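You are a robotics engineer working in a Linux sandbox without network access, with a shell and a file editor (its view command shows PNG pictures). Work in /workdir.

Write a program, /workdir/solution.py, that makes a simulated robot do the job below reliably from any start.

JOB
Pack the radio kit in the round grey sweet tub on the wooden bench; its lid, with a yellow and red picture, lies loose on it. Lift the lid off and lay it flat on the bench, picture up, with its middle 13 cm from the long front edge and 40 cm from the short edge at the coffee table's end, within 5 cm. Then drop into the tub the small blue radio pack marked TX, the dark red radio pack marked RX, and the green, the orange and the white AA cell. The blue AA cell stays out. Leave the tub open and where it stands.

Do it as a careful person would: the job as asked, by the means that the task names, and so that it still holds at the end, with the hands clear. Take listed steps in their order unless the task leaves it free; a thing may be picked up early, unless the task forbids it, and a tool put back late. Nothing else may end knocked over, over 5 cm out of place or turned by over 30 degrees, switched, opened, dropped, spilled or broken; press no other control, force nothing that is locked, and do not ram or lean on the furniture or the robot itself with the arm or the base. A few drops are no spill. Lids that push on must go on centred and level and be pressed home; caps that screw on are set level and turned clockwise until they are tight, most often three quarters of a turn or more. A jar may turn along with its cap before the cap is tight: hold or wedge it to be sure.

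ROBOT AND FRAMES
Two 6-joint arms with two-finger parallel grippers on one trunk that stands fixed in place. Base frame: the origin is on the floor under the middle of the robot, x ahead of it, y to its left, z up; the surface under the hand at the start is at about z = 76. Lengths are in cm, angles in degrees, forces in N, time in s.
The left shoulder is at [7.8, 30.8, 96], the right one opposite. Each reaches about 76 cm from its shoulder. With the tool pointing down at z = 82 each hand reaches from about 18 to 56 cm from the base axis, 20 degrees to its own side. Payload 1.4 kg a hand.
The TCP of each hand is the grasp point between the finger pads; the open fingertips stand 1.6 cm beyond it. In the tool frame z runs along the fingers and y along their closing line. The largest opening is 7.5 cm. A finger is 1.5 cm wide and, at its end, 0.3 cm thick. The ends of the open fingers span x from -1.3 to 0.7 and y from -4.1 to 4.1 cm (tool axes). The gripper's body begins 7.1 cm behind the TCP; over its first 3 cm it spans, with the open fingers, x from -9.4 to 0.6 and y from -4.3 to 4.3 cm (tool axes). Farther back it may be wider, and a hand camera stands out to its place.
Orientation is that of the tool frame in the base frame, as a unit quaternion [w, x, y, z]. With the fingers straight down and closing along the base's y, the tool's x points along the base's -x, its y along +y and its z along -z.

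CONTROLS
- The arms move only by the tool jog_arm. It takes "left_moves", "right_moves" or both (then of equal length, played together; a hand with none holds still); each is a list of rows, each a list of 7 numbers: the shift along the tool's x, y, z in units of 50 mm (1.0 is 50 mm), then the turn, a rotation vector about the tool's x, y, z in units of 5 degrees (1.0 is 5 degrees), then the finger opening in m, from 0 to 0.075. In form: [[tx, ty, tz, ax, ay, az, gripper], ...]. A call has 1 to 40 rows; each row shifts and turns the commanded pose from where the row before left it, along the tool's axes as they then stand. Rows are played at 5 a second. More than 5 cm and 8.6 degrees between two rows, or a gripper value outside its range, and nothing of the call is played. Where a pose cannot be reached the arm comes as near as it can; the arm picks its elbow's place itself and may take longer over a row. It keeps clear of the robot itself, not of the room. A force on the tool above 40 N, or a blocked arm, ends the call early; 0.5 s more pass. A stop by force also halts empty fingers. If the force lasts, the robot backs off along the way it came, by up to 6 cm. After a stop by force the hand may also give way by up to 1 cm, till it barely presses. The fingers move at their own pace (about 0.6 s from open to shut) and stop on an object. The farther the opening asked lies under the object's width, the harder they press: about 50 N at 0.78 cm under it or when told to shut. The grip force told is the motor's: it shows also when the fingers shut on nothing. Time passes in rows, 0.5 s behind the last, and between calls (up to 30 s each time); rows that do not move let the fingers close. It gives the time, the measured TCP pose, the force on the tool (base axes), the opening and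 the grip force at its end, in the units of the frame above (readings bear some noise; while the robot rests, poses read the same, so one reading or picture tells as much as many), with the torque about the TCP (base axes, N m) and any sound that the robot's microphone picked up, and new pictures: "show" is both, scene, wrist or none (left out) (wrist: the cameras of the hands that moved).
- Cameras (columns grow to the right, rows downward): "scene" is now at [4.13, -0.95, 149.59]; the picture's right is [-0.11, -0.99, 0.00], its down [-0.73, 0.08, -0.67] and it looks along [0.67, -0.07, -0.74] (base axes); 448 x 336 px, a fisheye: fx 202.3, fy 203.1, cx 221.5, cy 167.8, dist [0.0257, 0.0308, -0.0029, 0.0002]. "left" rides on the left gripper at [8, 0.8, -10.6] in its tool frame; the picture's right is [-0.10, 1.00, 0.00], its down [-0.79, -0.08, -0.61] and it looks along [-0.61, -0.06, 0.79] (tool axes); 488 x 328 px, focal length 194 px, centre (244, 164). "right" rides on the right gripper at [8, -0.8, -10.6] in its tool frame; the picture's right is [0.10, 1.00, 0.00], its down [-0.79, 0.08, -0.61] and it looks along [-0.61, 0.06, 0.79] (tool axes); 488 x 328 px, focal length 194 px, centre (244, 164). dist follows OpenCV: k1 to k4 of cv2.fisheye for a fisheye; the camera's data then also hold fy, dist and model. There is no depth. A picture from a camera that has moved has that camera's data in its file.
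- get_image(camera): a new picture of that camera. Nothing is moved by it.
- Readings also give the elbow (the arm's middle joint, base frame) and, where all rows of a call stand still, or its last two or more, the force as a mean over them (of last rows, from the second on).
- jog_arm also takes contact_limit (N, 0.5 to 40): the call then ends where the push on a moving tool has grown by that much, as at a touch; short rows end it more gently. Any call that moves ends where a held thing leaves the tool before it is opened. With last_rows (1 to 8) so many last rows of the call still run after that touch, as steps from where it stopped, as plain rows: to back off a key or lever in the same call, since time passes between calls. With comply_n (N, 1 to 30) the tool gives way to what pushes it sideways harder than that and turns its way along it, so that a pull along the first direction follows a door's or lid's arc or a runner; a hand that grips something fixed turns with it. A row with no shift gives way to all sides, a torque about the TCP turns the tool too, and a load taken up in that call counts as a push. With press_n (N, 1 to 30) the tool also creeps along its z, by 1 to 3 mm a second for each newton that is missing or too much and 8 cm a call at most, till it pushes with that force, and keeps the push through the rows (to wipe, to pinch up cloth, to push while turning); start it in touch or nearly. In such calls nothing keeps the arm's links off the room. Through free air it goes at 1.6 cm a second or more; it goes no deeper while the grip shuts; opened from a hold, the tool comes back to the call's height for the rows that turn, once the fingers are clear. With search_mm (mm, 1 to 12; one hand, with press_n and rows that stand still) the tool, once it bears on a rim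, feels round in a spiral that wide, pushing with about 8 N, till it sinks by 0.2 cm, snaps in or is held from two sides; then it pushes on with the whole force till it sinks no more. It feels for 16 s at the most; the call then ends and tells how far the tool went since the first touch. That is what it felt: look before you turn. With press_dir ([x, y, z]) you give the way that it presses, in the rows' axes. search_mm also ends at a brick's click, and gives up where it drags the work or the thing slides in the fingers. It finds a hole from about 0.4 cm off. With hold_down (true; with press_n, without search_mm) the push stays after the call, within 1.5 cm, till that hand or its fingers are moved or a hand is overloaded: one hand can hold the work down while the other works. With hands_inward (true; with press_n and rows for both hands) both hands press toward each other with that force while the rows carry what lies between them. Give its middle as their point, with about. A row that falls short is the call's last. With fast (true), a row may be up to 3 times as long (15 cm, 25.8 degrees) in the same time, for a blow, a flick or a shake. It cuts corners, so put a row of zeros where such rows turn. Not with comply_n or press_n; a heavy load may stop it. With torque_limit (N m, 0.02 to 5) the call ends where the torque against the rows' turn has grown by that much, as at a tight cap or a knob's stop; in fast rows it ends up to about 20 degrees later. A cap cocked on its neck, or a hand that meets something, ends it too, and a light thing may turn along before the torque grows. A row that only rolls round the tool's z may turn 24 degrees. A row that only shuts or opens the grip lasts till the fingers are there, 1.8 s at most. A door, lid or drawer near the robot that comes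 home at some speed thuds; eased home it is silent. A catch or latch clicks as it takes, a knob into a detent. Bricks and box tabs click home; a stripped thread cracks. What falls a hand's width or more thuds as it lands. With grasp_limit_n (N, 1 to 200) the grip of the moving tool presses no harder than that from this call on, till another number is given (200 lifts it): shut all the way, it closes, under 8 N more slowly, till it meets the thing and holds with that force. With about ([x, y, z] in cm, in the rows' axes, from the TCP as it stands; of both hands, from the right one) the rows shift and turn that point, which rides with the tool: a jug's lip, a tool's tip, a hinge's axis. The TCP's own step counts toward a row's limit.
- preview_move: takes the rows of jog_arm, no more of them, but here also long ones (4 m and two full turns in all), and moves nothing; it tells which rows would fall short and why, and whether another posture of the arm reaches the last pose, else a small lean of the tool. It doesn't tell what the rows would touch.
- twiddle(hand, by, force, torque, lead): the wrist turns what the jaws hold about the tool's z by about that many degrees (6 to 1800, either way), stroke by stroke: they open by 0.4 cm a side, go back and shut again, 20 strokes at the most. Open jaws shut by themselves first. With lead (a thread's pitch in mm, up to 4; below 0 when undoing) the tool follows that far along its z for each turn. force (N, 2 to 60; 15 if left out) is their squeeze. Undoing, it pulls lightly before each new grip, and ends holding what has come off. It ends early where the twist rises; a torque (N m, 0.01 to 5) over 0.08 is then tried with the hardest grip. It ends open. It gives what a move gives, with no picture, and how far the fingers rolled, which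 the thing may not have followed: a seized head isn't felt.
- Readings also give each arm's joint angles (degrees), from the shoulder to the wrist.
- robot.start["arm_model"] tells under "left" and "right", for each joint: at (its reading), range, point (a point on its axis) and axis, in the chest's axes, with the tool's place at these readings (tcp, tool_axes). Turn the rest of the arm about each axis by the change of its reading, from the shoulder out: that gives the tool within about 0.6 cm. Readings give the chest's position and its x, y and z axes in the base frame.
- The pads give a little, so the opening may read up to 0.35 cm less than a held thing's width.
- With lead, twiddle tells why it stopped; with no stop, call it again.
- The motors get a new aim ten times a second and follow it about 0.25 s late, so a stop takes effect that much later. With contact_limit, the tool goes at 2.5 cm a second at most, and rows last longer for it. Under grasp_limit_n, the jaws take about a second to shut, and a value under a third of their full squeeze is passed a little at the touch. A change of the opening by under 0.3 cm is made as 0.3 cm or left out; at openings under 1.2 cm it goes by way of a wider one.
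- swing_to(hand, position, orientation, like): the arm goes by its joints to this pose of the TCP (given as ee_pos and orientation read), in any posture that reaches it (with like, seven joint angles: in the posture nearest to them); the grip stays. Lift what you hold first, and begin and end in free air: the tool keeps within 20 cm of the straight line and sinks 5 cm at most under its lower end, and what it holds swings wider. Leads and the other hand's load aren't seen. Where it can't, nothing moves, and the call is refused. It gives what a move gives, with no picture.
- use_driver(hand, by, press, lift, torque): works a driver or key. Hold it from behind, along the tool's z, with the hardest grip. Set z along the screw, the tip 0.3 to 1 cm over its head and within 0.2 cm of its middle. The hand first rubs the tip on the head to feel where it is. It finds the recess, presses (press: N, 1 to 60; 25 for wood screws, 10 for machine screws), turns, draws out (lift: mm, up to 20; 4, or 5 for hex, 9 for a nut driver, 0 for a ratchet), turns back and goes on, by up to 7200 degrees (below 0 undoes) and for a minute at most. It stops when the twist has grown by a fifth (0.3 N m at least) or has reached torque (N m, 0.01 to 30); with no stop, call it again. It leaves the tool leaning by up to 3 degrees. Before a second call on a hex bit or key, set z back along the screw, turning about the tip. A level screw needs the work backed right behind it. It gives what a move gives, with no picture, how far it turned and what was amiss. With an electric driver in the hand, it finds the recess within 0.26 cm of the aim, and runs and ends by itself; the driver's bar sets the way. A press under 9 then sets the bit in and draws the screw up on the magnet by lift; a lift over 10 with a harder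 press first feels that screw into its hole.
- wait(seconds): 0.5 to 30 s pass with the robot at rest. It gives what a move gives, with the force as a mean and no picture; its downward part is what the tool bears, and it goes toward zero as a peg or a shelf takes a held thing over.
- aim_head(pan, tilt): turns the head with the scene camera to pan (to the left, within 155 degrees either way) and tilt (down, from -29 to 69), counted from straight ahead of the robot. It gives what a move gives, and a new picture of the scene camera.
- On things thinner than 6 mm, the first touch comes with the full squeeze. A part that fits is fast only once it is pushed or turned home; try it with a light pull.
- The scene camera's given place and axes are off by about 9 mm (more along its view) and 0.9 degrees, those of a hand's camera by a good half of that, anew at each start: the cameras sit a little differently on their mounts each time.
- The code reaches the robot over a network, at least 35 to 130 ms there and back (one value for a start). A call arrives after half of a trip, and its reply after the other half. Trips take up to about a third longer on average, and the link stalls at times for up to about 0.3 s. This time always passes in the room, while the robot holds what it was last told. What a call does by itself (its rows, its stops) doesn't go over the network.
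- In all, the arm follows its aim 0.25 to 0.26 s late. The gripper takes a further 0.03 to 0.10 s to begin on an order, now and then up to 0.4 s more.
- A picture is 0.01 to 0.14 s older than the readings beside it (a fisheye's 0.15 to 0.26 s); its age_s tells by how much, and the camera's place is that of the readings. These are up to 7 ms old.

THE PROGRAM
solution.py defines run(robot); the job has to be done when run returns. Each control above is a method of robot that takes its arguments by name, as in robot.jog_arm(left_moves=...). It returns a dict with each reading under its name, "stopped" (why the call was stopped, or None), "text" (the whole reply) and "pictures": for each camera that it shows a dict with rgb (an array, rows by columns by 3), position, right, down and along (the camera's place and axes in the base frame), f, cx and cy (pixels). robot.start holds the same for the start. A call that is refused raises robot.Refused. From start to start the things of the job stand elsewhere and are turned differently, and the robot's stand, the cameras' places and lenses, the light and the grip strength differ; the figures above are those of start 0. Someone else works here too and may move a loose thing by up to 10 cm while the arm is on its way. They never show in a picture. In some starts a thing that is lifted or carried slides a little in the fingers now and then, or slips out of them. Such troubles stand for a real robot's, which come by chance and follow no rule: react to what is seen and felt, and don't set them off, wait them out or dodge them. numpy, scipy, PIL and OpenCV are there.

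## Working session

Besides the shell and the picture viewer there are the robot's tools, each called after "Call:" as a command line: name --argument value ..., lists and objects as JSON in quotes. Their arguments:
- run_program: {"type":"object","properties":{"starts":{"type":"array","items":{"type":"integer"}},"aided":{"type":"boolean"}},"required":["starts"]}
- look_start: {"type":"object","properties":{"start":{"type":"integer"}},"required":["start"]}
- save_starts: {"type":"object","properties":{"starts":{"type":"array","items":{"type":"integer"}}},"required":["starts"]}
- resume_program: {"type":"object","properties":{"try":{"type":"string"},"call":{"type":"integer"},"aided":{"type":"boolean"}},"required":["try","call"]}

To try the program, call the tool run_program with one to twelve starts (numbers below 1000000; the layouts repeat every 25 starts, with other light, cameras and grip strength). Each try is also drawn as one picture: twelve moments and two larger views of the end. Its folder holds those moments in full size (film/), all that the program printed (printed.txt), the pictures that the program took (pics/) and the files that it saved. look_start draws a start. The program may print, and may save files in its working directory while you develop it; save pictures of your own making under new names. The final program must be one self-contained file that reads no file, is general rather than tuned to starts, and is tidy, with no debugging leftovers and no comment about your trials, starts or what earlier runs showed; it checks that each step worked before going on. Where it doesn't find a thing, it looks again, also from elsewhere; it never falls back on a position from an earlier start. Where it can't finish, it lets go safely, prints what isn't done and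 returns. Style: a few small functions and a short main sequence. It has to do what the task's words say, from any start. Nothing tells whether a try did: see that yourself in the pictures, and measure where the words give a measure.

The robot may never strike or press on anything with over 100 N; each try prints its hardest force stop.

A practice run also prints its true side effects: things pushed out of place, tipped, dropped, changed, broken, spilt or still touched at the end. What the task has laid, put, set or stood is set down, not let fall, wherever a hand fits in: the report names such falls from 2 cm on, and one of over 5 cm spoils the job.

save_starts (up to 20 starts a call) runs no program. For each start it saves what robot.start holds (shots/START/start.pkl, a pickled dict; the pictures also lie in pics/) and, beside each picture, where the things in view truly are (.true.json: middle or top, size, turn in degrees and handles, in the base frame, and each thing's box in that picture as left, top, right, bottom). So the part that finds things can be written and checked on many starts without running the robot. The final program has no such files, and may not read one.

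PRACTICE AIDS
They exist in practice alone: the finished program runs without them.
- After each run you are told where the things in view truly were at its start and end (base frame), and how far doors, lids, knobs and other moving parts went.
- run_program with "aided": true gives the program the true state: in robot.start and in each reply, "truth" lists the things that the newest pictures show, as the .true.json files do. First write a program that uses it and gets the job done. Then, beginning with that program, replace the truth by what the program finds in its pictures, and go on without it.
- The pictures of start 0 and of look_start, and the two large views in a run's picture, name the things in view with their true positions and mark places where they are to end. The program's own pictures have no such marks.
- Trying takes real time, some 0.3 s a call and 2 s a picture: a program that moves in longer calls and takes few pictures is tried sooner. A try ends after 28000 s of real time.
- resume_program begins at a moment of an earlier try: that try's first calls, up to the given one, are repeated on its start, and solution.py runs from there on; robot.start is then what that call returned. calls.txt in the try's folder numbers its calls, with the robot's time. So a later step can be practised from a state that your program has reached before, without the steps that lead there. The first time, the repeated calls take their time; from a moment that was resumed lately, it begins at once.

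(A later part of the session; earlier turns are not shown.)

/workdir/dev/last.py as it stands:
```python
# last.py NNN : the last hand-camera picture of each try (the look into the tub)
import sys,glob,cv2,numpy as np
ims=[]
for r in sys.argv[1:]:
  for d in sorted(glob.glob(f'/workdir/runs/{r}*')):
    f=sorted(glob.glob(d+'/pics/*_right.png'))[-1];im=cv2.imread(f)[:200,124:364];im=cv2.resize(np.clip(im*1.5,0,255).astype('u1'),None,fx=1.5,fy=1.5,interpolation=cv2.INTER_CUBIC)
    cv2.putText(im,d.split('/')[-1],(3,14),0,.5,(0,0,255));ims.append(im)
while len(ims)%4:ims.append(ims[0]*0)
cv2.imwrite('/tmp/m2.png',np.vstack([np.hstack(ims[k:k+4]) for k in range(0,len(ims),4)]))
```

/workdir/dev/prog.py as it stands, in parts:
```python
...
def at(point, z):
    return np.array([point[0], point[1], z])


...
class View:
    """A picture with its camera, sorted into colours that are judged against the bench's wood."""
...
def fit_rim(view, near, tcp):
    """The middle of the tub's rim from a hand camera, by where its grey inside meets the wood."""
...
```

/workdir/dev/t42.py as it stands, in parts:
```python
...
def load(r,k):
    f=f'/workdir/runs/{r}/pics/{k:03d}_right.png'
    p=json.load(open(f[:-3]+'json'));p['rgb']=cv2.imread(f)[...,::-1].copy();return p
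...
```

Call:
run_program --starts '[113,114,115,116,117,118,119,120,121,122,123,124]'

```text
start 113: the program ran to its end; ended at 229 s after 156 calls; force stops 0; side effects: none; picture: runs/037_start113/film.png
truly, at the start (base frame, cm): sweet tub lid middle [45.7, 4.0, 81.3], turned -90.0 degrees; green AA cell middle [37.5, -23.5, 76.7], turned 39.0 degrees; sweet tub middle [48.0, 5.0, 78.5], turned -90.0 degrees; white AA cell middle [47.8, -26.9, 76.7], turned -91.0 degrees; radio receiver middle [48.5, -12.0, 77.3], turned -90.0 degrees; radio transmitter middle [36.5, -12.0, 77.3], turned -90.0 degrees; copy button middle [62.4, -17.1, 79.9], slid to -0.0 (shut 0.0, open 0.2); cable test button middle [63.6, 42.0, 80.5], slid to -0.0 (shut 0.0, open 0.2); backup drive power switch middle [64.6, -14.2, 80.0], turned to -12.0 degrees (shut -12.0, open 12.0); cable tester power switch middle [64.9, 53.1, 80.6], turned to -12.0 degrees (shut -12.0, open 12.0); erase button middle [64.4, -7.3, 80.5], slid to -0.0 (shut 0.0, open 0.2); card backup drive middle [64.5, -17.5, 77.8], turned -101.0 degrees; stop button middle [64.0, -4.7, 80.5], slid to -0.0 (shut 0.0, open 0.2); tone generator power switch middle [63.4, 26.7, 80.4], turned to -12.0 degrees (shut -12.0, open 12.0); record button middle [63.6, -2.1, 80.5], slid to -0.0 (shut 0.0, open 0.2); red memory card middle [66.3, -17.9, 79.5], turned -101.0 degrees
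truly, at the end (base frame, cm): sweet tub lid middle [46.1, 29.5, 76.2], turned -89.0 degrees; test bench top [68.5, -5.0, 76.0], turned -90.0 degrees; sweet tub middle [48.0, 5.0, 78.5], turned -90.0 degrees; radio receiver middle [47.3, 4.3, 77.7], turned -47.0 degrees; radio transmitter middle [45.0, 7.6, 77.7], turned -51.0 degrees; blue AA cell middle [63.0, -45.8, 76.7], turned -55.0 degrees; clear adapter pack middle [66.5, -57.5, 76.8], turned -99.0 degrees
truly, parts that move: copy button slides from 0 (shut) to 2 (open) mm: -0 at the start, -0 to -0 on the way, -0 at the end; cable test button slides from 0 (shut) to 2 (open) mm: -0 at the start, -0 to -0 on the way, -0 at the end; backup drive power switch turns from -12 (shut) to 12 (open) degrees: -12 at the start, -12 to -12 on the way, -12 at the end; cable tester power switch turns from -12 (shut) to 12 (open) degrees: -12 at the start, -12 to -12 on the way, -12 at the end; erase button slides from 0 (shut) to 2 (open) mm: -0 at the start, -0 to -0 on the way, -0 at the end; stop button slides from 0 (shut) to 2 (open) mm: -0 at the start, -0 to -0 on the way, -0 at the end; tone generator power switch turns from -12 (shut) to 12 (open) degrees: -12 at the start, -12 to -12 on the way, -12 at the end; record button slides from 0 (shut) to 2 (open) mm: -0 at the start, -0 to -0 on the way, -0 at the end
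The kit is packed and the lid lies at its place.

start 114: the program ran to its end; ended at 233 s after 153 calls; force stops 0; side effects: none; picture: runs/037_start114/film.png
truly, at the start (base frame, cm): sweet tub lid middle [45.7, 4.0, 81.3], turned -90.0 degrees; green AA cell middle [33.8, -25.5, 76.7], turned 25.0 degrees; sweet tub middle [48.0, 5.0, 78.5], turned -90.0 degrees; orange AA cell middle [54.5, -30.2, 76.7], turned -150.0 degrees; white AA cell middle [41.2, -21.1, 76.7], turned 176.0 degrees; radio receiver middle [48.5, -12.0, 77.3], turned -90.0 degrees; radio transmitter middle [36.5, -12.0, 77.3], turned -90.0 degrees; cable test button middle [63.6, 42.0, 80.5], slid to -0.0 (shut 0.0, open 0.2); cable tester power switch middle [64.9, 53.1, 80.6], turned to -12.0 degrees (shut -12.0, open 12.0); backup drive power switch middle [64.6, -14.2, 80.0], turned to -12.0 degrees (shut -12.0, open 12.0); card backup drive middle [64.5, -17.5, 77.8], turned -101.0 degrees; tone generator power switch middle [63.4, 26.7, 80.4], turned to -12.0 degrees (shut -12.0, open 12.0); red memory card middle [66.3, -17.9, 79.5], turned -101.0 degrees; erase button middle [64.4, -7.3, 80.5], slid to -0.0 (shut 0.0, open 0.2); cable tester middle [67.2, 47.0, 78.2], turned -97.0 degrees
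truly, at the end (base frame, cm): sweet tub lid middle [45.0, 28.9, 76.2], turned -91.0 degrees; test bench top [68.5, -5.0, 76.0], turned -90.0 degrees; sweet tub middle [48.0, 5.0, 78.5], turned -90.0 degrees; radio receiver middle [48.1, 4.6, 77.7], turned -50.0 degrees; radio transmitter middle [45.0, 7.9, 77.7], turned -47.0 degrees; blue AA cell middle [63.0, -45.8, 76.7], turned -55.0 degrees; clear adapter pack middle [66.5, -57.5, 76.8], turned -99.0 degrees
truly, parts that move: cable test button slides from 0 (shut) to 2 (open) mm: -0 at the start, -0 to -0 on the way, -0 at the end; cable tester power switch turns from -12 (shut) to 12 (open) degrees: -12 at the start, -12 to -12 on the way, -12 at the end; backup drive power switch turns from -12 (shut) to 12 (open) degrees: -12 at the start, -12 to -12 on the way, -12 at the end; tone generator power switch turns from -12 (shut) to 12 (open) degrees: -12 at the start, -12 to -12 on the way, -12 at the end; erase button slides from 0 (shut) to 2 (open) mm: -0 at the start, -0 to -0 on the way, -0 at the end; stop button slides from 0 (shut) to 2 (open) mm: -0 at the start, -0 to -0 on the way, -0 at the end; record button slides from 0 (shut) to 2 (open) mm: -0 at the start, -0 to -0 on the way, -0 at the end; recorder power switch turns from -12 (shut) to 12 (open) degrees: -12 at the start, -12 to -12 on the way, -12 at the end
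The kit is packed and the lid lies at its place.

start 115: the program ran to its end; ended at 227 s after 157 calls; force stops 0; side effects: none; picture: runs/037_start115/film.png
truly, at the start (base frame, cm): sweet tub lid middle [45.7, 4.0, 81.3], turned -90.0 degrees; green AA cell middle [34.4, -7.1, 76.7], turned -98.0 degrees; sweet tub middle [48.0, 5.0, 78.5], turned -90.0 degrees; orange AA cell middle [56.5, -26.4, 76.7], turned -146.0 degrees; white AA cell middle [45.7, -26.1, 76.7], turned -98.0 degrees; radio receiver middle [48.5, -12.0, 77.3], turned -90.0 degrees; radio transmitter middle [36.5, -12.0, 77.3], turned -90.0 degrees; cable test button middle [63.6, 42.0, 80.5], slid to -0.0 (shut 0.0, open 0.2); backup drive power switch middle [64.6, -14.2, 80.0], turned to -12.0 degrees (shut -12.0, open 12.0); erase button middle [64.4, -7.3, 80.5], slid to -0.0 (shut 0.0, open 0.2); stop button middle [64.0, -4.7, 80.5], slid to -0.0 (shut 0.0, open 0.2); card backup drive middle [64.5, -17.5, 77.8], turned -101.0 degrees; record button middle [63.6, -2.1, 80.5], slid to -0.0 (shut 0.0, open 0.2); red memory card middle [66.3, -17.9, 79.5], turned -101.0 degrees; cable tester power switch middle [64.9, 53.1, 80.6], turned to -12.0 degrees (shut -12.0, open 12.0); recorder power switch middle [63.3, 0.6, 80.6], turned to -12.0 degrees (shut -12.0, open 12.0)
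truly, at the end (base frame, cm): sweet tub lid middle [45.1, 29.7, 76.2], turned -90.0 degrees; sweet tub middle [48.0, 5.0, 78.5], turned -90.0 degrees; radio receiver middle [47.7, 4.2, 77.7], turned -41.0 degrees; radio transmitter middle [45.0, 7.5, 77.7], turned -46.0 degrees; blue AA cell middle [63.0, -45.8, 76.7], turned -55.0 degrees; clear adapter pack middle [66.5, -57.5, 76.8], turned -99.0 degrees
truly, parts that move: cable test button slides from 0 (shut) to 2 (open) mm: -0 at the start, -0 to -0 on the way, -0 at the end; backup drive power switch turns from -12 (shut) to 12 (open) degrees: -12 at the start, -12 to -12 on the way, -12 at the end; erase button slides from 0 (shut) to 2 (open) mm: -0 at the start, -0 to -0 on the way, -0 at the end; stop button slides from 0 (shut) to 2 (open) mm: -0 at the start, -0 to -0 on the way, -0 at the end; record button slides from 0 (shut) to 2 (open) mm: -0 at the start, -0 to -0 on the way, -0 at the end; cable tester power switch turns from -12 (shut) to 12 (open) degrees: -12 at the start, -12 to -12 on the way, -12 at the end; recorder power switch turns from -12 (shut) to 12 (open) degrees: -12 at the start, -12 to -12 on the way, -12 at the end; copy button slides from 0 (shut) to 2 (open) mm: -0 at the start, -0 to -0 on the way, -0 at the end
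The kit is packed and the lid lies at its place.

start 116: the program ran to its end; ended at 228 s after 151 calls; force stops 0; side effects: none; picture: runs/037_start116/film.png
truly, at the start (base frame, cm): sweet tub lid middle [40.7, 4.0, 81.3], turned -90.0 degrees; green AA cell middle [37.5, -20.4, 76.7], turned -120.0 degrees; sweet tub middle [43.0, 5.0, 78.5], turned -90.0 degrees; orange AA cell middle [44.6, -16.6, 76.7], turned -103.0 degrees; white AA cell middle [32.1, -28.8, 76.7], turned 14.0 degrees; radio receiver middle [43.5, -12.0, 77.3], turned -90.0 degrees; radio transmitter middle [31.5, -12.0, 77.3], turned -90.0 degrees; radio transmitter power button middle [28.4, -12.0, 78.7], slid to -0.0 (shut 0.0, open 0.2); copy button middle [57.4, -17.1, 79.9], slid to -0.0 (shut 0.0, open 0.2); backup drive power switch middle [59.6, -14.2, 80.0], turned to -12.0 degrees (shut -12.0, open 12.0); card backup drive middle [59.5, -17.5, 77.8], turned -101.0 degrees; red memory card middle [61.3, -17.9, 79.5], turned -101.0 degrees; cable test button middle [58.6, 42.0, 80.5], slid to -0.0 (shut 0.0, open 0.2); erase button middle [59.4, -7.3, 80.5], slid to -0.0 (shut 0.0, open 0.2); cell test button middle [62.0, -31.4, 78.5], slid to -0.0 (shut 0.0, open 0.2); stop button middle [59.0, -4.7, 80.5], slid to -0.0 (shut 0.0, open 0.2)
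truly, at the end (base frame, cm): sweet tub lid middle [40.7, 29.5, 76.2], turned -90.0 degrees; test bench top [63.5, -5.0, 76.0], turned -90.0 degrees; sweet tub middle [43.0, 5.0, 78.5], turned -90.0 degrees; white AA cell middle [45.3, 0.9, 78.0], turned 131.0 degrees; radio receiver middle [42.7, 4.5, 77.7], turned -46.0 degrees; radio transmitter middle [40.0, 7.5, 77.7], turned -49.0 degrees; blue AA cell middle [58.0, -45.8, 76.7], turned -55.0 degrees; clear adapter pack middle [61.5, -57.5, 76.8], turned -99.0 degrees; cell test button middle [62.0, -31.4, 78.5], slid to -0.0 (shut 0.0, open 0.2); sponge middle [61.5, -69.0, 77.6]; cell tester middle [63.5, -29.5, 77.6], turned -80.0 degrees
truly, parts that move: radio transmitter power button slides from 0 (shut) to 2 (open) mm: -0 at the start, -0 to -0 on the way, -0 at the end; copy button slides from 0 (shut) to 2 (open) mm: -0 at the start, -0 to -0 on the way, -0 at the end; backup drive power switch turns from -12 (shut) to 12 (open) degrees: -12 at the start, -12 to -12 on the way, -12 at the end; cable test button slides from 0 (shut) to 2 (open) mm: -0 at the start, -0 to -0 on the way, -0 at the end; erase button slides from 0 (shut) to 2 (open) mm: -0 at the start, -0 to -0 on the way, -0 at the end; cell test button slides from 0 (shut) to 2 (open) mm: -0 at the start, -0 to -0 on the way, -0 at the end; stop button slides from 0 (shut) to 2 (open) mm: -0 at the start, -0 to -0 on the way, -0 at the end; record button slides from 0 (shut) to 2 (open) mm: -0 at the start, -0 to -0 on the way, -0 at the end
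The kit is packed and the lid lies at its place.

start 117: the program ran to its end; ended at 224 s after 149 calls; force stops 0; side effects: none; picture: runs/037_start117/film.png
truly, at the start (base frame, cm): sweet tub lid middle [40.7, 4.0, 81.3], turned -90.0 degrees; green AA cell middle [36.4, -31.9, 76.7], turned 47.0 degrees; sweet tub middle [43.0, 5.0, 78.5], turned -90.0 degrees; orange AA cell middle [33.9, -19.5, 76.7], turned 138.0 degrees; white AA cell middle [43.0, -30.4, 76.7], turned -29.0 degrees; radio receiver middle [43.5, -12.0, 77.3], turned -90.0 degrees; radio transmitter middle [31.5, -12.0, 77.3], turned -90.0 degrees; radio transmitter power button middle [28.4, -12.0, 78.7], slid to -0.0 (shut 0.0, open 0.2); cable test button middle [58.6, 42.0, 80.5], slid to -0.0 (shut 0.0, open 0.2); copy button middle [57.4, -17.1, 79.9], slid to -0.0 (shut 0.0, open 0.2); tone generator power switch middle [58.4, 26.7, 80.4], turned to -12.0 degrees (shut -12.0, open 12.0); backup drive power switch middle [59.6, -14.2, 80.0], turned to -12.0 degrees (shut -12.0, open 12.0); card backup drive middle [59.5, -17.5, 77.8], turned -101.0 degrees; red memory card middle [61.3, -17.9, 79.5], turned -101.0 degrees; cable tester middle [62.2, 47.0, 78.2], turned -97.0 degrees; pitch knob middle [59.6, 22.5, 80.9], turned to 135.0 degrees (shut 0.0, open 270.0)
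truly, at the end (base frame, cm): sweet tub lid middle [40.5, 28.6, 76.2], turned -88.0 degrees; test bench top [63.5, -5.0, 76.0], turned -90.0 degrees; sweet tub middle [43.0, 5.0, 78.5], turned -90.0 degrees; radio receiver middle [42.6, 4.6, 77.7], turned -47.0 degrees; radio transmitter middle [39.6, 7.4, 77.7], turned -41.0 degrees; blue AA cell middle [58.0, -45.8, 76.7], turned -55.0 degrees; clear adapter pack middle [61.5, -57.5, 76.8], turned -99.0 degrees; cell test button middle [62.0, -31.4, 78.5], slid to -0.0 (shut 0.0, open 0.2); sponge middle [61.5, -69.0, 77.6]; cell tester middle [63.5, -29.5, 77.6], turned -80.0 degrees
truly, parts that move: radio transmitter power button slides from 0 (shut) to 2 (open) mm: -0 at the start, -0 to -0 on the way, -0 at the end; cable test button slides from 0 (shut) to 2 (open) mm: -0 at the start, -0 to -0 on the way, -0 at the end; copy button slides from 0 (shut) to 2 (open) mm: -0 at the start, -0 to -0 on the way, -0 at the end; tone generator power switch turns from -12 (shut) to 12 (open) degrees: -12 at the start, -12 to -12 on the way, -12 at the end; backup drive power switch turns from -12 (shut) to 12 (open) degrees: -12 at the start, -12 to -12 on the way, -12 at the end; pitch knob turns from 0 (shut) to 270 (open) degrees: 135 at the start, 135 to 135 on the way, 135 at the end; cell test button slides from 0 (shut) to 2 (open) mm: -0 at the start, -0 to -0 on the way, -0 at the end; erase button slides from 0 (shut) to 2 (open) mm: -0 at the start, -0 to -0 on the way, -0 at the end
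The kit is packed and the lid lies at its place.

start 118: the program ran to its end; ended at 212 s after 149 calls; force stops 0; side effects: none; picture: runs/037_start118/film.png
truly, at the start (base frame, cm): sweet tub lid middle [40.7, -1.0, 81.3], turned -90.0 degrees; green AA cell middle [37.4, -25.1, 76.7], turned 177.0 degrees; sweet tub middle [43.0, 0.0, 78.5], turned -90.0 degrees; orange AA cell middle [49.8, -28.1, 76.7], turned 110.0 degrees; white AA cell middle [52.9, -33.7, 76.7], turned 1.0 degrees; radio receiver middle [43.5, -17.0, 77.3], turned -90.0 degrees; radio transmitter middle [31.5, -17.0, 77.3], turned -90.0 degrees; radio transmitter power button middle [28.4, -17.0, 78.7], slid to -0.0 (shut 0.0, open 0.2); copy button middle [57.4, -22.1, 79.9], slid to -0.0 (shut 0.0, open 0.2); cable test button middle [58.6, 37.0, 80.5], slid to -0.0 (shut 0.0, open 0.2); backup drive power switch middle [59.6, -19.2, 80.0], turned to -12.0 degrees (shut -12.0, open 12.0); cable tester power switch middle [59.9, 48.1, 80.6], turned to -12.0 degrees (shut -12.0, open 12.0); card backup drive middle [59.5, -22.5, 77.8], turned -101.0 degrees; red memory card middle [61.3, -22.9, 79.5], turned -101.0 degrees; erase button middle [59.4, -12.3, 80.5], slid to -0.0 (shut 0.0, open 0.2); stop button middle [59.0, -9.7, 80.5], slid to -0.0 (shut 0.0, open 0.2)
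truly, at the end (base frame, cm): sweet tub lid middle [40.9, 23.9, 76.2], turned -90.0 degrees; sweet tub middle [43.0, 0.0, 78.5], turned -90.0 degrees; radio receiver middle [42.9, -0.6, 77.7], turned -45.0 degrees; radio transmitter middle [40.5, 2.7, 77.7], turned -50.0 degrees; blue AA cell middle [58.0, -50.8, 76.7], turned -55.0 degrees; cell test button middle [62.0, -36.4, 78.5], slid to -0.0 (shut 0.0, open 0.2); clear adapter pack middle [61.5, -62.5, 76.8], turned -99.0 degrees; cell tester middle [63.5, -34.5, 77.6], turned -80.0 degrees; copy button middle [57.4, -22.1, 79.9], slid to -0.0 (shut 0.0, open 0.2); sponge middle [61.5, -74.0, 77.6]
truly, parts that move: radio transmitter power button slides from 0 (shut) to 2 (open) mm: -0 at the start, -0 to -0 on the way, -0 at the end; copy button slides from 0 (shut) to 2 (open) mm: -0 at the start, -0 to -0 on the way, -0 at the end; cable test button slides from 0 (shut) to 2 (open) mm: -0 at the start, -0 to -0 on the way, -0 at the end; backup drive power switch turns from -12 (shut) to 12 (open) degrees: -12 at the start, -12 to -12 on the way, -12 at the end; cable tester power switch turns from -12 (shut) to 12 (open) degrees: -12 at the start, -12 to -12 on the way, -12 at the end; erase button slides from 0 (shut) to 2 (open) mm: -0 at the start, -0 to -0 on the way, -0 at the end; stop button slides from 0 (shut) to 2 (open) mm: -0 at the start, -0 to -0 on the way, -0 at the end; record button slides from 0 (shut) to 2 (open) mm: -0 at the start, -0 to -0 on the way, -0 at the end
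The kit is packed and the lid lies at its place.

start 119: the program ran to its end; ended at 232 s after 165 calls; force stops 0; side effects: none; picture: runs/037_start119/film.png
truly, at the start (base frame, cm): sweet tub lid middle [40.7, 4.0, 81.3], turned -90.0 degrees; green AA cell middle [41.4, -30.6, 76.7], turned 89.0 degrees; sweet tub middle [43.0, 5.0, 78.5], turned -90.0 degrees; orange AA cell middle [44.6, -17.8, 76.7], turned 104.0 degrees; white AA cell middle [37.7, -18.3, 76.7], turned 142.0 degrees; radio receiver middle [43.5, -12.0, 77.3], turned -90.0 degrees; radio transmitter middle [31.5, -12.0, 77.3], turned -90.0 degrees; cable test button middle [58.6, 42.0, 80.5], slid to -0.0 (shut 0.0, open 0.2); cable tester power switch middle [59.9, 53.1, 80.6], turned to -12.0 degrees (shut -12.0, open 12.0); tone generator power switch middle [58.4, 26.7, 80.4], turned to -12.0 degrees (shut -12.0, open 12.0); cable tester middle [62.2, 47.0, 78.2], turned -97.0 degrees; copy button middle [57.4, -17.1, 79.9], slid to -0.0 (shut 0.0, open 0.2); erase button middle [59.4, -7.3, 80.5], slid to -0.0 (shut 0.0, open 0.2); stop button middle [59.0, -4.7, 80.5], slid to -0.0 (shut 0.0, open 0.2); backup drive power switch middle [59.6, -14.2, 80.0], turned to -12.0 degrees (shut -12.0, open 12.0); record button middle [58.6, -2.1, 80.5], slid to -0.0 (shut 0.0, open 0.2)
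truly, at the end (base frame, cm): sweet tub lid middle [40.5, 28.2, 76.2], turned -90.0 degrees; test bench top [63.5, -5.0, 76.0], turned -90.0 degrees; sweet tub middle [42.9, 5.0, 78.5], turned -90.0 degrees; radio receiver middle [42.4, 4.0, 77.7], turned -44.0 degrees; radio transmitter middle [39.5, 7.1, 77.7], turned -41.0 degrees; blue AA cell middle [58.0, -45.8, 76.7], turned -55.0 degrees; clear adapter pack middle [61.5, -57.5, 76.8], turned -99.0 degrees; cell test button middle [62.0, -31.4, 78.5], slid to -0.0 (shut 0.0, open 0.2); sponge middle [61.5, -69.0, 77.6]; cell tester middle [63.5, -29.5, 77.6], turned -80.0 degrees
truly, parts that move: cable test button slides from 0 (shut) to 2 (open) mm: -0 at the start, -0 to -0 on the way, -0 at the end; cable tester power switch turns from -12 (shut) to 12 (open) degrees: -12 at the start, -12 to -12 on the way, -12 at the end; tone generator power switch turns from -12 (shut) to 12 (open) degrees: -12 at the start, -12 to -12 on the way, -12 at the end; copy button slides from 0 (shut) to 2 (open) mm: -0 at the start, -0 to -0 on the way, -0 at the end; erase button slides from 0 (shut) to 2 (open) mm: -0 at the start, -0 to -0 on the way, -0 at the end; stop button slides from 0 (shut) to 2 (open) mm: -0 at the start, -0 to -0 on the way, -0 at the end; backup drive power switch turns from -12 (shut) to 12 (open) degrees: -12 at the start, -12 to -12 on the way, -12 at the end; record button slides from 0 (shut) to 2 (open) mm: -0 at the start, -0 to -0 on the way, -0 at the end
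The kit is packed and the lid lies at its place.

start 120: the program ran to its end; ended at 233 s after 157 calls; force stops 0; side effects: none; picture: runs/037_start120/film.png
truly, at the start (base frame, cm): sweet tub lid middle [40.7, 4.0, 81.3], turned -90.0 degrees; green AA cell middle [38.8, -20.1, 76.7], turned 152.0 degrees; sweet tub middle [43.0, 5.0, 78.5], turned -90.0 degrees; orange AA cell middle [50.1, -24.6, 76.7], turned -84.0 degrees; radio receiver middle [43.5, -12.0, 77.3], turned -90.0 degrees; radio transmitter middle [31.5, -12.0, 77.3], turned -90.0 degrees; copy button middle [57.4, -17.1, 79.9], slid to -0.0 (shut 0.0, open 0.2); cable test button middle [58.6, 42.0, 80.5], slid to -0.0 (shut 0.0, open 0.2); backup drive power switch middle [59.6, -14.2, 80.0], turned to -12.0 degrees (shut -12.0, open 12.0); erase button middle [59.4, -7.3, 80.5], slid to -0.0 (shut 0.0, open 0.2); card backup drive middle [59.5, -17.5, 77.8], turned -101.0 degrees; stop button middle [59.0, -4.7, 80.5], slid to -0.0 (shut 0.0, open 0.2); cable tester power switch middle [59.9, 53.1, 80.6], turned to -12.0 degrees (shut -12.0, open 12.0); red memory card middle [61.3, -17.9, 79.5], turned -101.0 degrees; record button middle [58.6, -2.1, 80.5], slid to -0.0 (shut 0.0, open 0.2); tone generator power switch middle [58.4, 26.7, 80.4], turned to -12.0 degrees (shut -12.0, open 12.0)
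truly, at the end (base frame, cm): sweet tub lid middle [40.8, 29.4, 76.2], turned -90.0 degrees; test bench top [63.5, -5.0, 76.0], turned -90.0 degrees; sweet tub middle [42.8, 5.0, 78.5], turned -90.0 degrees; orange AA cell middle [44.7, 2.3, 77.1], turned -50.0 degrees; radio receiver middle [42.5, 4.5, 77.7], turned -54.0 degrees; radio transmitter middle [39.3, 7.6, 77.7], turned -39.0 degrees; blue AA cell middle [58.0, -45.8, 76.7], turned -55.0 degrees; clear adapter pack middle [61.5, -57.5, 76.8], turned -99.0 degrees; cell test button middle [62.0, -31.4, 78.5], slid to -0.0 (shut 0.0, open 0.2); sponge middle [61.5, -69.0, 77.6]; cell tester middle [63.5, -29.5, 77.6], turned -80.0 degrees
truly, parts that move: copy button slides from 0 (shut) to 2 (open) mm: -0 at the start, -0 to -0 on the way, -0 at the end; cable test button slides from 0 (shut) to 2 (open) mm: -0 at the start, -0 to -0 on the way, -0 at the end; backup drive power switch turns from -12 (shut) to 12 (open) degrees: -12 at the start, -12 to -12 on the way, -12 at the end; erase button slides from 0 (shut) to 2 (open) mm: -0 at the start, -0 to -0 on the way, -0 at the end; stop button slides from 0 (shut) to 2 (open) mm: -0 at the start, -0 to -0 on the way, -0 at the end; cable tester power switch turns from -12 (shut) to 12 (open) degrees: -12 at the start, -12 to -12 on the way, -12 at the end; record button slides from 0 (shut) to 2 (open) mm: -0 at the start, -0 to -0 on the way, -0 at the end; tone generator power switch turns from -12 (shut) to 12 (open) degrees: -12 at the start, -12 to -12 on the way, -12 at the end
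The kit is packed and the lid lies at its place.

start 121: the program ran to its end; ended at 253 s after 170 calls; force stops 0; side effects: none; picture: runs/037_start121/film.png
truly, at the start (base frame, cm): sweet tub lid middle [45.7, 9.0, 81.3], turned -90.0 degrees; green AA cell middle [35.7, -14.7, 76.7], turned -108.0 degrees; sweet tub middle [48.0, 10.0, 78.5], turned -90.0 degrees; orange AA cell middle [55.8, -17.7, 76.7], turned -32.0 degrees; white AA cell middle [49.2, -23.3, 76.7], turned -154.0 degrees; radio receiver middle [48.5, -7.0, 77.3], turned -90.0 degrees; radio transmitter middle [36.5, -7.0, 77.3], turned -90.0 degrees; backup drive power switch middle [64.6, -9.2, 80.0], turned to -12.0 degrees (shut -12.0, open 12.0); erase button middle [64.4, -2.3, 80.5], slid to -0.0 (shut 0.0, open 0.2); card backup drive middle [64.5, -12.5, 77.8], turned -101.0 degrees; stop button middle [64.0, 0.3, 80.5], slid to -0.0 (shut 0.0, open 0.2); red memory card middle [66.3, -12.9, 79.5], turned -101.0 degrees; record button middle [63.6, 2.9, 80.5], slid to -0.0 (shut 0.0, open 0.2); cable test button middle [63.6, 47.0, 80.5], slid to -0.0 (shut 0.0, open 0.2); tone generator power switch middle [63.4, 31.7, 80.4], turned to -12.0 degrees (shut -12.0, open 12.0); cable tester power switch middle [64.9, 58.1, 80.6], turned to -12.0 degrees (shut -12.0, open 12.0)
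truly, at the end (base frame, cm): sweet tub lid middle [45.4, 34.4, 76.2], turned -90.0 degrees; test bench top [68.5, 0.0, 76.0], turned -90.0 degrees; sweet tub middle [48.3, 10.8, 78.5], turned -90.0 degrees; orange AA cell middle [50.3, 7.9, 77.1], turned -51.0 degrees; radio receiver middle [48.0, 10.1, 77.7], turned -44.0 degrees; radio transmitter middle [45.1, 13.3, 77.7], turned -43.0 degrees; blue AA cell middle [63.0, -40.8, 76.7], turned -55.0 degrees; clear adapter pack middle [66.5, -52.5, 76.8], turned -99.0 degrees; sponge middle [66.5, -64.0, 77.6]
truly, parts that move: backup drive power switch turns from -12 (shut) to 12 (open) degrees: -12 at the start, -12 to -12 on the way, -12 at the end; erase button slides from 0 (shut) to 2 (open) mm: -0 at the start, -0 to -0 on the way, -0 at the end; stop button slides from 0 (shut) to 2 (open) mm: -0 at the start, -0 to -0 on the way, -0 at the end; record button slides from 0 (shut) to 2 (open) mm: -0 at the start, -0 to -0 on the way, -0 at the end; cable test button slides from 0 (shut) to 2 (open) mm: -0 at the start, -0 to -0 on the way, -0 at the end; tone generator power switch turns from -12 (shut) to 12 (open) degrees: -12 at the start, -12 to -12 on the way, -12 at the end; cable tester power switch turns from -12 (shut) to 12 (open) degrees: -12 at the start, -12 to -12 on the way, -12 at the end; copy button slides from 0 (shut) to 2 (open) mm: -0 at the start, -0 to -0 on the way, -0 at the end
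The kit is packed and the lid lies at its place.

start 122: the program ran to its end; ended at 254 s after 178 calls; force stops 0; side effects: none; picture: runs/037_start122/film.png
truly, at the start (base frame, cm): sweet tub lid middle [45.7, 9.0, 81.3], turned -90.0 degrees; green AA cell middle [40.4, -16.6, 76.7], turned 175.0 degrees; sweet tub middle [48.0, 10.0, 78.5], turned -90.0 degrees; orange AA cell middle [45.3, -28.5, 76.7], turned -157.0 degrees; white AA cell middle [56.6, -19.3, 76.7], turned -18.0 degrees; radio receiver middle [48.5, -7.0, 77.3], turned -90.0 degrees; radio transmitter middle [36.5, -7.0, 77.3], turned -90.0 degrees; cable test button middle [63.6, 47.0, 80.5], slid to -0.0 (shut 0.0, open 0.2); backup drive power switch middle [64.6, -9.2, 80.0], turned to -12.0 degrees (shut -12.0, open 12.0); tone generator power switch middle [63.4, 31.7, 80.4], turned to -12.0 degrees (shut -12.0, open 12.0); card backup drive middle [64.5, -12.5, 77.8], turned -101.0 degrees; red memory card middle [66.3, -12.9, 79.5], turned -101.0 degrees; erase button middle [64.4, -2.3, 80.5], slid to -0.0 (shut 0.0, open 0.2)
truly, at the end (base frame, cm): sweet tub lid middle [45.7, 33.5, 76.2], turned -89.0 degrees; test bench top [68.5, 0.0, 76.0], turned -90.0 degrees; sweet tub middle [48.1, 10.7, 78.5], turned -88.0 degrees; white AA cell middle [50.6, 6.6, 77.1], turned -49.0 degrees; radio receiver middle [47.0, 10.0, 77.7], turned -43.0 degrees; radio transmitter middle [44.6, 13.4, 77.7], turned -40.0 degrees; blue AA cell middle [63.0, -40.8, 76.7], turned -55.0 degrees; clear adapter pack middle [66.5, -52.5, 76.8], turned -99.0 degrees; sponge middle [66.5, -64.0, 77.6]
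truly, parts that move: cable test button slides from 0 (shut) to 2 (open) mm: -0 at the start, -0 to -0 on the way, -0 at the end; backup drive power switch turns from -12 (shut) to 12 (open) degrees: -12 at the start, -12 to -12 on the way, -12 at the end; tone generator power switch turns from -12 (shut) to 12 (open) degrees: -12 at the start, -12 to -12 on the way, -12 at the end; erase button slides from 0 (shut) to 2 (open) mm: -0 at the start, -0 to -0 on the way, -0 at the end; copy button slides from 0 (shut) to 2 (open) mm: -0 at the start, -0 to -0 on the way, -0 at the end; record button slides from 0 (shut) to 2 (open) mm: -0 at the start, -0 to -0 on the way, -0 at the end; recorder power switch turns from -12 (shut) to 12 (open) degrees: -12 at the start, -12 to -12 on the way, -12 at the end; radio transmitter power button slides from 0 (shut) to 2 (open) mm: -0 at the start, -0 to -0 on the way, -0 at the end
The kit is packed and the lid lies at its place.

start 123: the program ran to its end; ended at 236 s after 158 calls; force stops 0; side effects: none; picture: runs/037_start123/film.png
truly, at the start (base frame, cm): sweet tub lid middle [45.7, 9.0, 81.3], turned -90.0 degrees; green AA cell middle [36.0, -25.2, 76.7], turned -102.0 degrees; sweet tub middle [48.0, 10.0, 78.5], turned -90.0 degrees; orange AA cell middle [38.4, -18.5, 76.7], turned -88.0 degrees; white AA cell middle [35.2, -13.7, 76.7], turned -32.0 degrees; radio receiver middle [48.5, -7.0, 77.3], turned -90.0 degrees; radio transmitter middle [36.5, -7.0, 77.3], turned -90.0 degrees; backup drive power switch middle [64.6, -9.2, 80.0], turned to -12.0 degrees (shut -12.0, open 12.0); card backup drive middle [64.5, -12.5, 77.8], turned -101.0 degrees; cable test button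 middle [63.6, 47.0, 80.5], slid to -0.0 (shut 0.0, open 0.2); erase button middle [64.4, -2.3, 80.5], slid to -0.0 (shut 0.0, open 0.2); red memory card middle [66.3, -12.9, 79.5], turned -101.0 degrees; stop button middle [64.0, 0.3, 80.5], slid to -0.0 (shut 0.0, open 0.2); tone generator power switch middle [63.4, 31.7, 80.4], turned to -12.0 degrees (shut -12.0, open 12.0)
truly, at the end (base frame, cm): sweet tub lid middle [45.6, 33.4, 76.2], turned -91.0 degrees; test bench top [68.5, 0.0, 76.0], turned -90.0 degrees; sweet tub middle [48.3, 12.0, 78.5], turned -86.0 degrees; radio receiver middle [47.9, 11.3, 77.7], turned -41.0 degrees; radio transmitter middle [44.5, 13.4, 77.7], turned -32.0 degrees; blue AA cell middle [63.0, -40.8, 76.7], turned -55.0 degrees; clear adapter pack middle [66.5, -52.5, 76.8], turned -99.0 degrees; sponge middle [66.5, -64.0, 77.6]
truly, parts that move: backup drive power switch turns from -12 (shut) to 12 (open) degrees: -12 at the start, -12 to -12 on the way, -12 at the end; cable test button slides from 0 (shut) to 2 (open) mm: -0 at the start, -0 to -0 on the way, -0 at the end; erase button slides from 0 (shut) to 2 (open) mm: -0 at the start, -0 to -0 on the way, -0 at the end; stop button slides from 0 (shut) to 2 (open) mm: -0 at the start, -0 to -0 on the way, -0 at the end; tone generator power switch turns from -12 (shut) to 12 (open) degrees: -12 at the start, -12 to -12 on the way, -12 at the end; copy button slides from 0 (shut) to 2 (open) mm: -0 at the start, -0 to -0 on the way, -0 at the end; radio transmitter power button slides from 0 (shut) to 2 (open) mm: -0 at the start, -0 to -0 on the way, -0 at the end; level meter power button slides from 0 (shut) to 2 (open) mm: -0 at the start, -0 to -0 on the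 way, -0 at the end
The kit is packed and the lid lies at its place.

start 124: the program ran to its end; ended at 215 s after 151 calls; force stops 0; side effects: none; picture: runs/037_start124/film.png
truly, at the start (base frame, cm): sweet tub lid middle [40.7, 4.0, 81.3], turned -90.0 degrees; green AA cell middle [39.2, -32.2, 76.7], turned 109.0 degrees; sweet tub middle [43.0, 5.0, 78.5], turned -90.0 degrees; orange AA cell middle [36.7, -23.0, 76.7], turned 94.0 degrees; white AA cell middle [29.5, -26.8, 76.7], turned 175.0 degrees; radio receiver middle [43.5, -12.0, 77.3], turned -90.0 degrees; radio transmitter middle [31.5, -12.0, 77.3], turned -90.0 degrees; radio transmitter power button middle [28.4, -12.0, 78.7], slid to -0.0 (shut 0.0, open 0.2); cable test button middle [58.6, 42.0, 80.5], slid to -0.0 (shut 0.0, open 0.2); copy button middle [57.4, -17.1, 79.9], slid to -0.0 (shut 0.0, open 0.2); backup drive power switch middle [59.6, -14.2, 80.0], turned to -12.0 degrees (shut -12.0, open 12.0); card backup drive middle [59.5, -17.5, 77.8], turned -101.0 degrees; tone generator power switch middle [58.4, 26.7, 80.4], turned to -12.0 degrees (shut -12.0, open 12.0); red memory card middle [61.3, -17.9, 79.5], turned -101.0 degrees; cell test button middle [62.0, -31.4, 78.5], slid to -0.0 (shut 0.0, open 0.2); cable tester middle [62.2, 47.0, 78.2], turned -97.0 degrees
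truly, at the end (base frame, cm): sweet tub lid middle [39.9, 29.2, 76.2], turned -90.0 degrees; test bench top [63.5, -5.0, 76.0], turned -90.0 degrees; sweet tub middle [43.0, 5.0, 78.5], turned -90.0 degrees; white AA cell middle [45.3, 0.7, 77.1], turned 131.0 degrees; radio receiver middle [42.8, 4.2, 77.7], turned -46.0 degrees; radio transmitter middle [39.6, 7.1, 77.7], turned -42.0 degrees; blue AA cell middle [58.0, -45.8, 76.7], turned -55.0 degrees; clear adapter pack middle [61.5, -57.5, 76.8], turned -99.0 degrees; cell test button middle [62.0, -31.4, 78.5], slid to -0.0 (shut 0.0, open 0.2); sponge middle [61.5, -69.0, 77.6]; cell tester middle [63.5, -29.5, 77.6], turned -80.0 degrees
truly, parts that move: radio transmitter power button slides from 0 (shut) to 2 (open) mm: -0 at the start, -0 to -0 on the way, -0 at the end; cable test button slides from 0 (shut) to 2 (open) mm: -0 at the start, -0 to -0 on the way, -0 at the end; copy button slides from 0 (shut) to 2 (open) mm: -0 at the start, -0 to -0 on the way, -0 at the end; backup drive power switch turns from -12 (shut) to 12 (open) degrees: -12 at the start, -12 to -12 on the way, -12 at the end; tone generator power switch turns from -12 (shut) to 12 (open) degrees: -12 at the start, -12 to -12 on the way, -12 at the end; cell test button slides from 0 (shut) to 2 (open) mm: -0 at the start, -0 to -0 on the way, -0 at the end; erase button slides from 0 (shut) to 2 (open) mm: -0 at the start, -0 to -0 on the way, -0 at the end; stop button slides from 0 (shut) to 2 (open) mm: -0 at the start, -0 to -0 on the way, -0 at the end
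The kit is packed and the lid lies at its place.
```

```bash
cd /workdir/dev && python last.py 037; python seq.py 037; python led.py 037; cat seq.py strip.py | head -40
```

```text
start113 heads 3 T LcccTT LcccTT LcccTT LcccTT LcccTT
start114 heads 3 T LcccTT LcccTT LcccTT LcccTT LcccTT
start115 heads 3 T Lcc [053:2]LcccTT LcccTT LcccTT LcccTT LcccTT
start116 heads 3 T LcccTT LcccTT LcccTT LcccTT LcccTT
start117 heads 3 T LcccTT LcccTT LcccTT LcccTT LcccTT
start118 heads 3 T LcccTT LcccTT LcccTT LcccTT LcccTT
start119 heads 3 T LcccTT Lccc [087:5]LcccTT LcccTT LcccTT LcccTT
start120 heads 3 T LcccTT LcccTT LcccTT LcccTT LcccTT
start121 heads 3 T LcccTT LcccTT LcccTT L LcccTT LTccccTT
start122 heads 3 T LcccTT LcccTT LcccTT Lccc [154:3]LcccTT L LcccTT
start123 heads 3 T LcccTT Lcc [080:3]LcccTT LcccTT LcccTT LcccTT
start124 heads 3 T LcccTT LcccTT LcccTT LcccTT LcccTT
# seq.py NNN : per try, the hand pictures as L(ookout) c(lose) T(ub) with the number of moves before each
import sys,glob,json,re,numpy as np
for d in sorted(glob.glob(f'/workdir/runs/{sys.argv[1]}*')):
    calls=[l.split()[-1] for l in open(d+'/calls.txt') if l.strip() and l[0].isdigit()]
    fs=sorted(glob.glob(d+'/pics/*_right.json'))[1:];gaps=[];n=0;heads=0;lid=[]
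    for c in calls:
        if c=='get_image':gaps.append(n);lid.append(heads<2);n=0
        elif c=='aim_head':heads+=1
        else:n+=1
    P=[(json.load(open(f)),g,f[-14:-11]) for f,g,l in zip(fs,gaps,lid) if not l];tub=np.array(P[0][0]['position']);out=''
    for p,g,k in P:
        q=np.array(p['position']);t='T' if np.linalg.norm(q-tub)<5.5 else 'L' if q[2]>102.5 else 'c'
        out+=(f' [{k}:{g}]L' if t=='L' and out[-1:]=='c' else ' L' if t=='L' else t)
    print(d[-8:],'heads',heads,out)
import cv2,glob,sys,numpy as np
rows=[]
for a in sys.argv[1:]:
    r,lo,n=a.split(':');fs=[f for f in sorted(glob.glob(f'/workdir/runs/{r}/pics/*_right.png')) if int(f[-13:-10])>=int(lo)][:int(n)];ims=[]
    for f in fs:
        im=cv2.resize(cv2.imread(f)[:230,104:384],(168,138));cv2.putText(im,r[-3:]+' '+f[-13:-10],(3,12),0,.4,(0,0,255));ims.append(im)
    rows.append(np.hstack(ims+[ims[0]*0]*(9-len(ims))))
cv2.imwrite('/tmp/m1.png',np.vstack(rows))
```

View /tmp/m2.png

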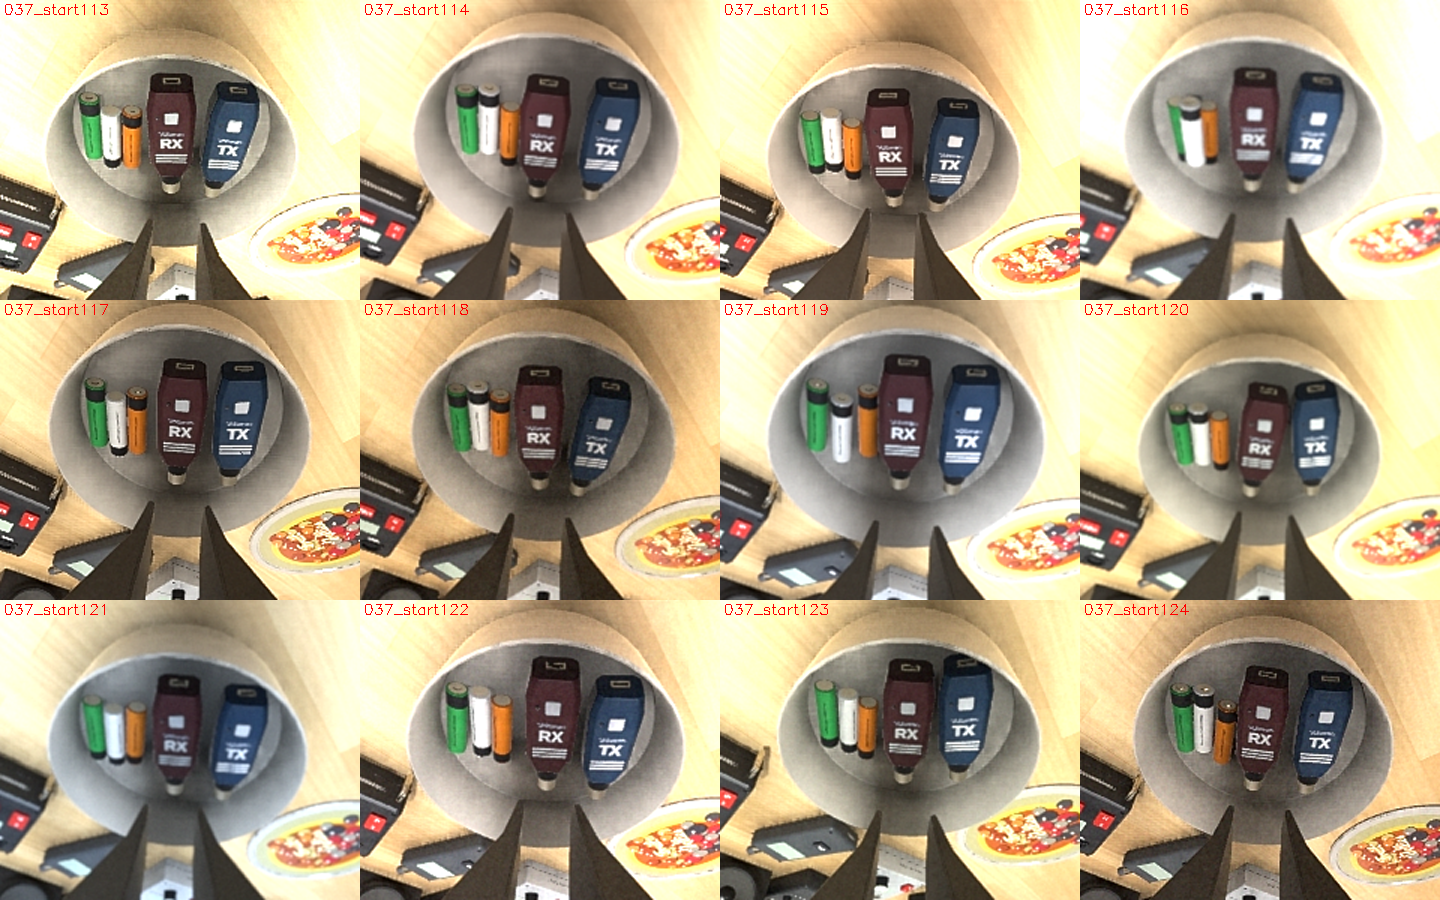

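```bash
cd /workdir/dev && cat > rim.py <<'E'
import sys,glob,json,cv2
from prog import *
for r in sys.argv[1:]:
    d='/workdir/runs/'+r; out=[]
    fs=sorted(glob.glob(d+'/pics/*_right.json'))[4:]
    p0=None
    for f in fs:
        p=json.load(open(f)); p['rgb']=cv2.imread(f[:-4]+'png')[...,::-1]
        q=np.array(p['position'])
        if p0 is None: p0=q; 
        if np.linalg.norm(q-p0)>5.5: continue
        v=View(p); near=q+v.axes[2]*(q[2]-81)/-v.axes[2,2]*.6
        s=fit_rim(v,at(near,81),q+12*v.axes[2])
        out.append((f[-14:-11],None if s is None else s.round(1).tolist()))
    print(r,out)
E
python rim.py 037_start123 037_start121 037_start122; python strip.py 037_start123:44:9 037_start123:68:9 037_start119:66:9 037_start122:135:9 037_start115:44:9
```

```text
037_start123 [('041', [47.3, 11.1, 81.8]), ('058', [47.3, 11.1, 81.9]), ('068', [47.5, 11.1, 82.0]), ('097', [47.6, 13.1, 81.9]), ('106', [47.6, 13.2, 82.1]), ('124', [47.5, 13.1, 82.0]), ('134', [47.6, 13.0, 82.0]), ('151', [47.6, 13.0, 82.0]), ('160', [47.7, 13.0, 82.1]), ('177', [47.6, 13.0, 82.0]), ('186', [47.6, 13.0, 82.0])]
037_start121 [('045', [48.2, 11.2, 81.3]), ('062', [48.1, 11.3, 81.3]), ('075', [48.3, 11.1, 81.4]), ('094', [48.1, 11.3, 81.4]), ('104', [48.1, 11.4, 81.4]), ('121', [48.1, 11.3, 81.3]), ('133', [48.2, 11.3, 81.4]), ('154', [48.1, 11.3, 81.3]), ('163', [48.2, 11.3, 81.4]), ('168', [48.0, 11.1, 81.3]), ('190', [48.4, 11.2, 81.3]), ('200', [48.5, 11.1, 81.4])]
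037_start122 [('046', [46.8, 12.2, 82.2]), ('070', [46.8, 12.3, 82.4]), ('080', [47.0, 12.1, 82.5]), ('102', [46.8, 12.3, 82.5]), ('112', [46.9, 12.3, 82.5]), ('129', [46.9, 12.3, 82.4]), ('141', [46.9, 12.3, 82.5]), ('170', [46.8, 12.3, 82.4]), ('180', [46.9, 12.2, 82.5]), ('199', [46.9, 12.3, 82.4]), ('208', [46.9, 12.3, 82.5])]
```

View /tmp/m1.png

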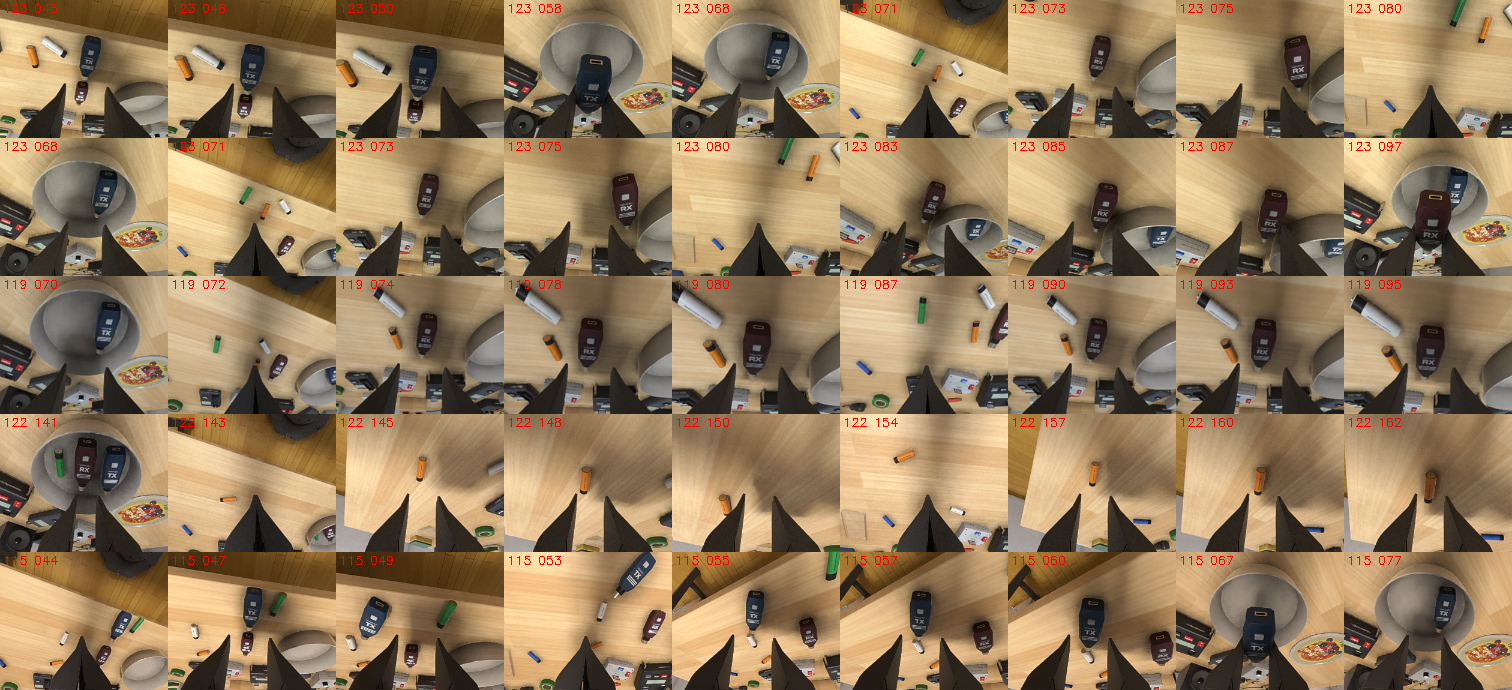

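```bash
cd /workdir/dev && sed -n 64,84p ../runs/037_start119/calls.txt; cat ../runs/037_start119/pics/087_right.json; cmp ../solution.py prog.py && echo same; python strip.py 037_start121:150:9 037_start121:135:9
```

```text
64 97.8 s jog_arm
65 97.8 s get_image
66 100.1 s jog_arm
67 102.0 s jog_arm
68 103.9 s jog_arm
69 105.1 s jog_arm
70 107.2 s jog_arm
71 107.3 s get_image
72 109.5 s jog_arm
73 109.6 s get_image
74 111.1 s jog_arm
75 112.0 s jog_arm
76 112.1 s get_image
77 113.5 s jog_arm
78 113.6 s get_image
79 116.0 s jog_arm
80 118.0 s jog_arm
81 119.7 s jog_arm
82 120.7 s jog_arm
83 122.7 s jog_arm
84 122.7 s get_image
{"position": [35.75, -30.51, 105.28], "right": [-0.0924, 0.9957, -0.0035], "down": [0.7682, 0.0735, 0.636], "along": [0.6336, 0.056, -0.7717], "f": 193.7, "cx": 244.0, "cy": 164.0, "age_s": 0.027}same
```

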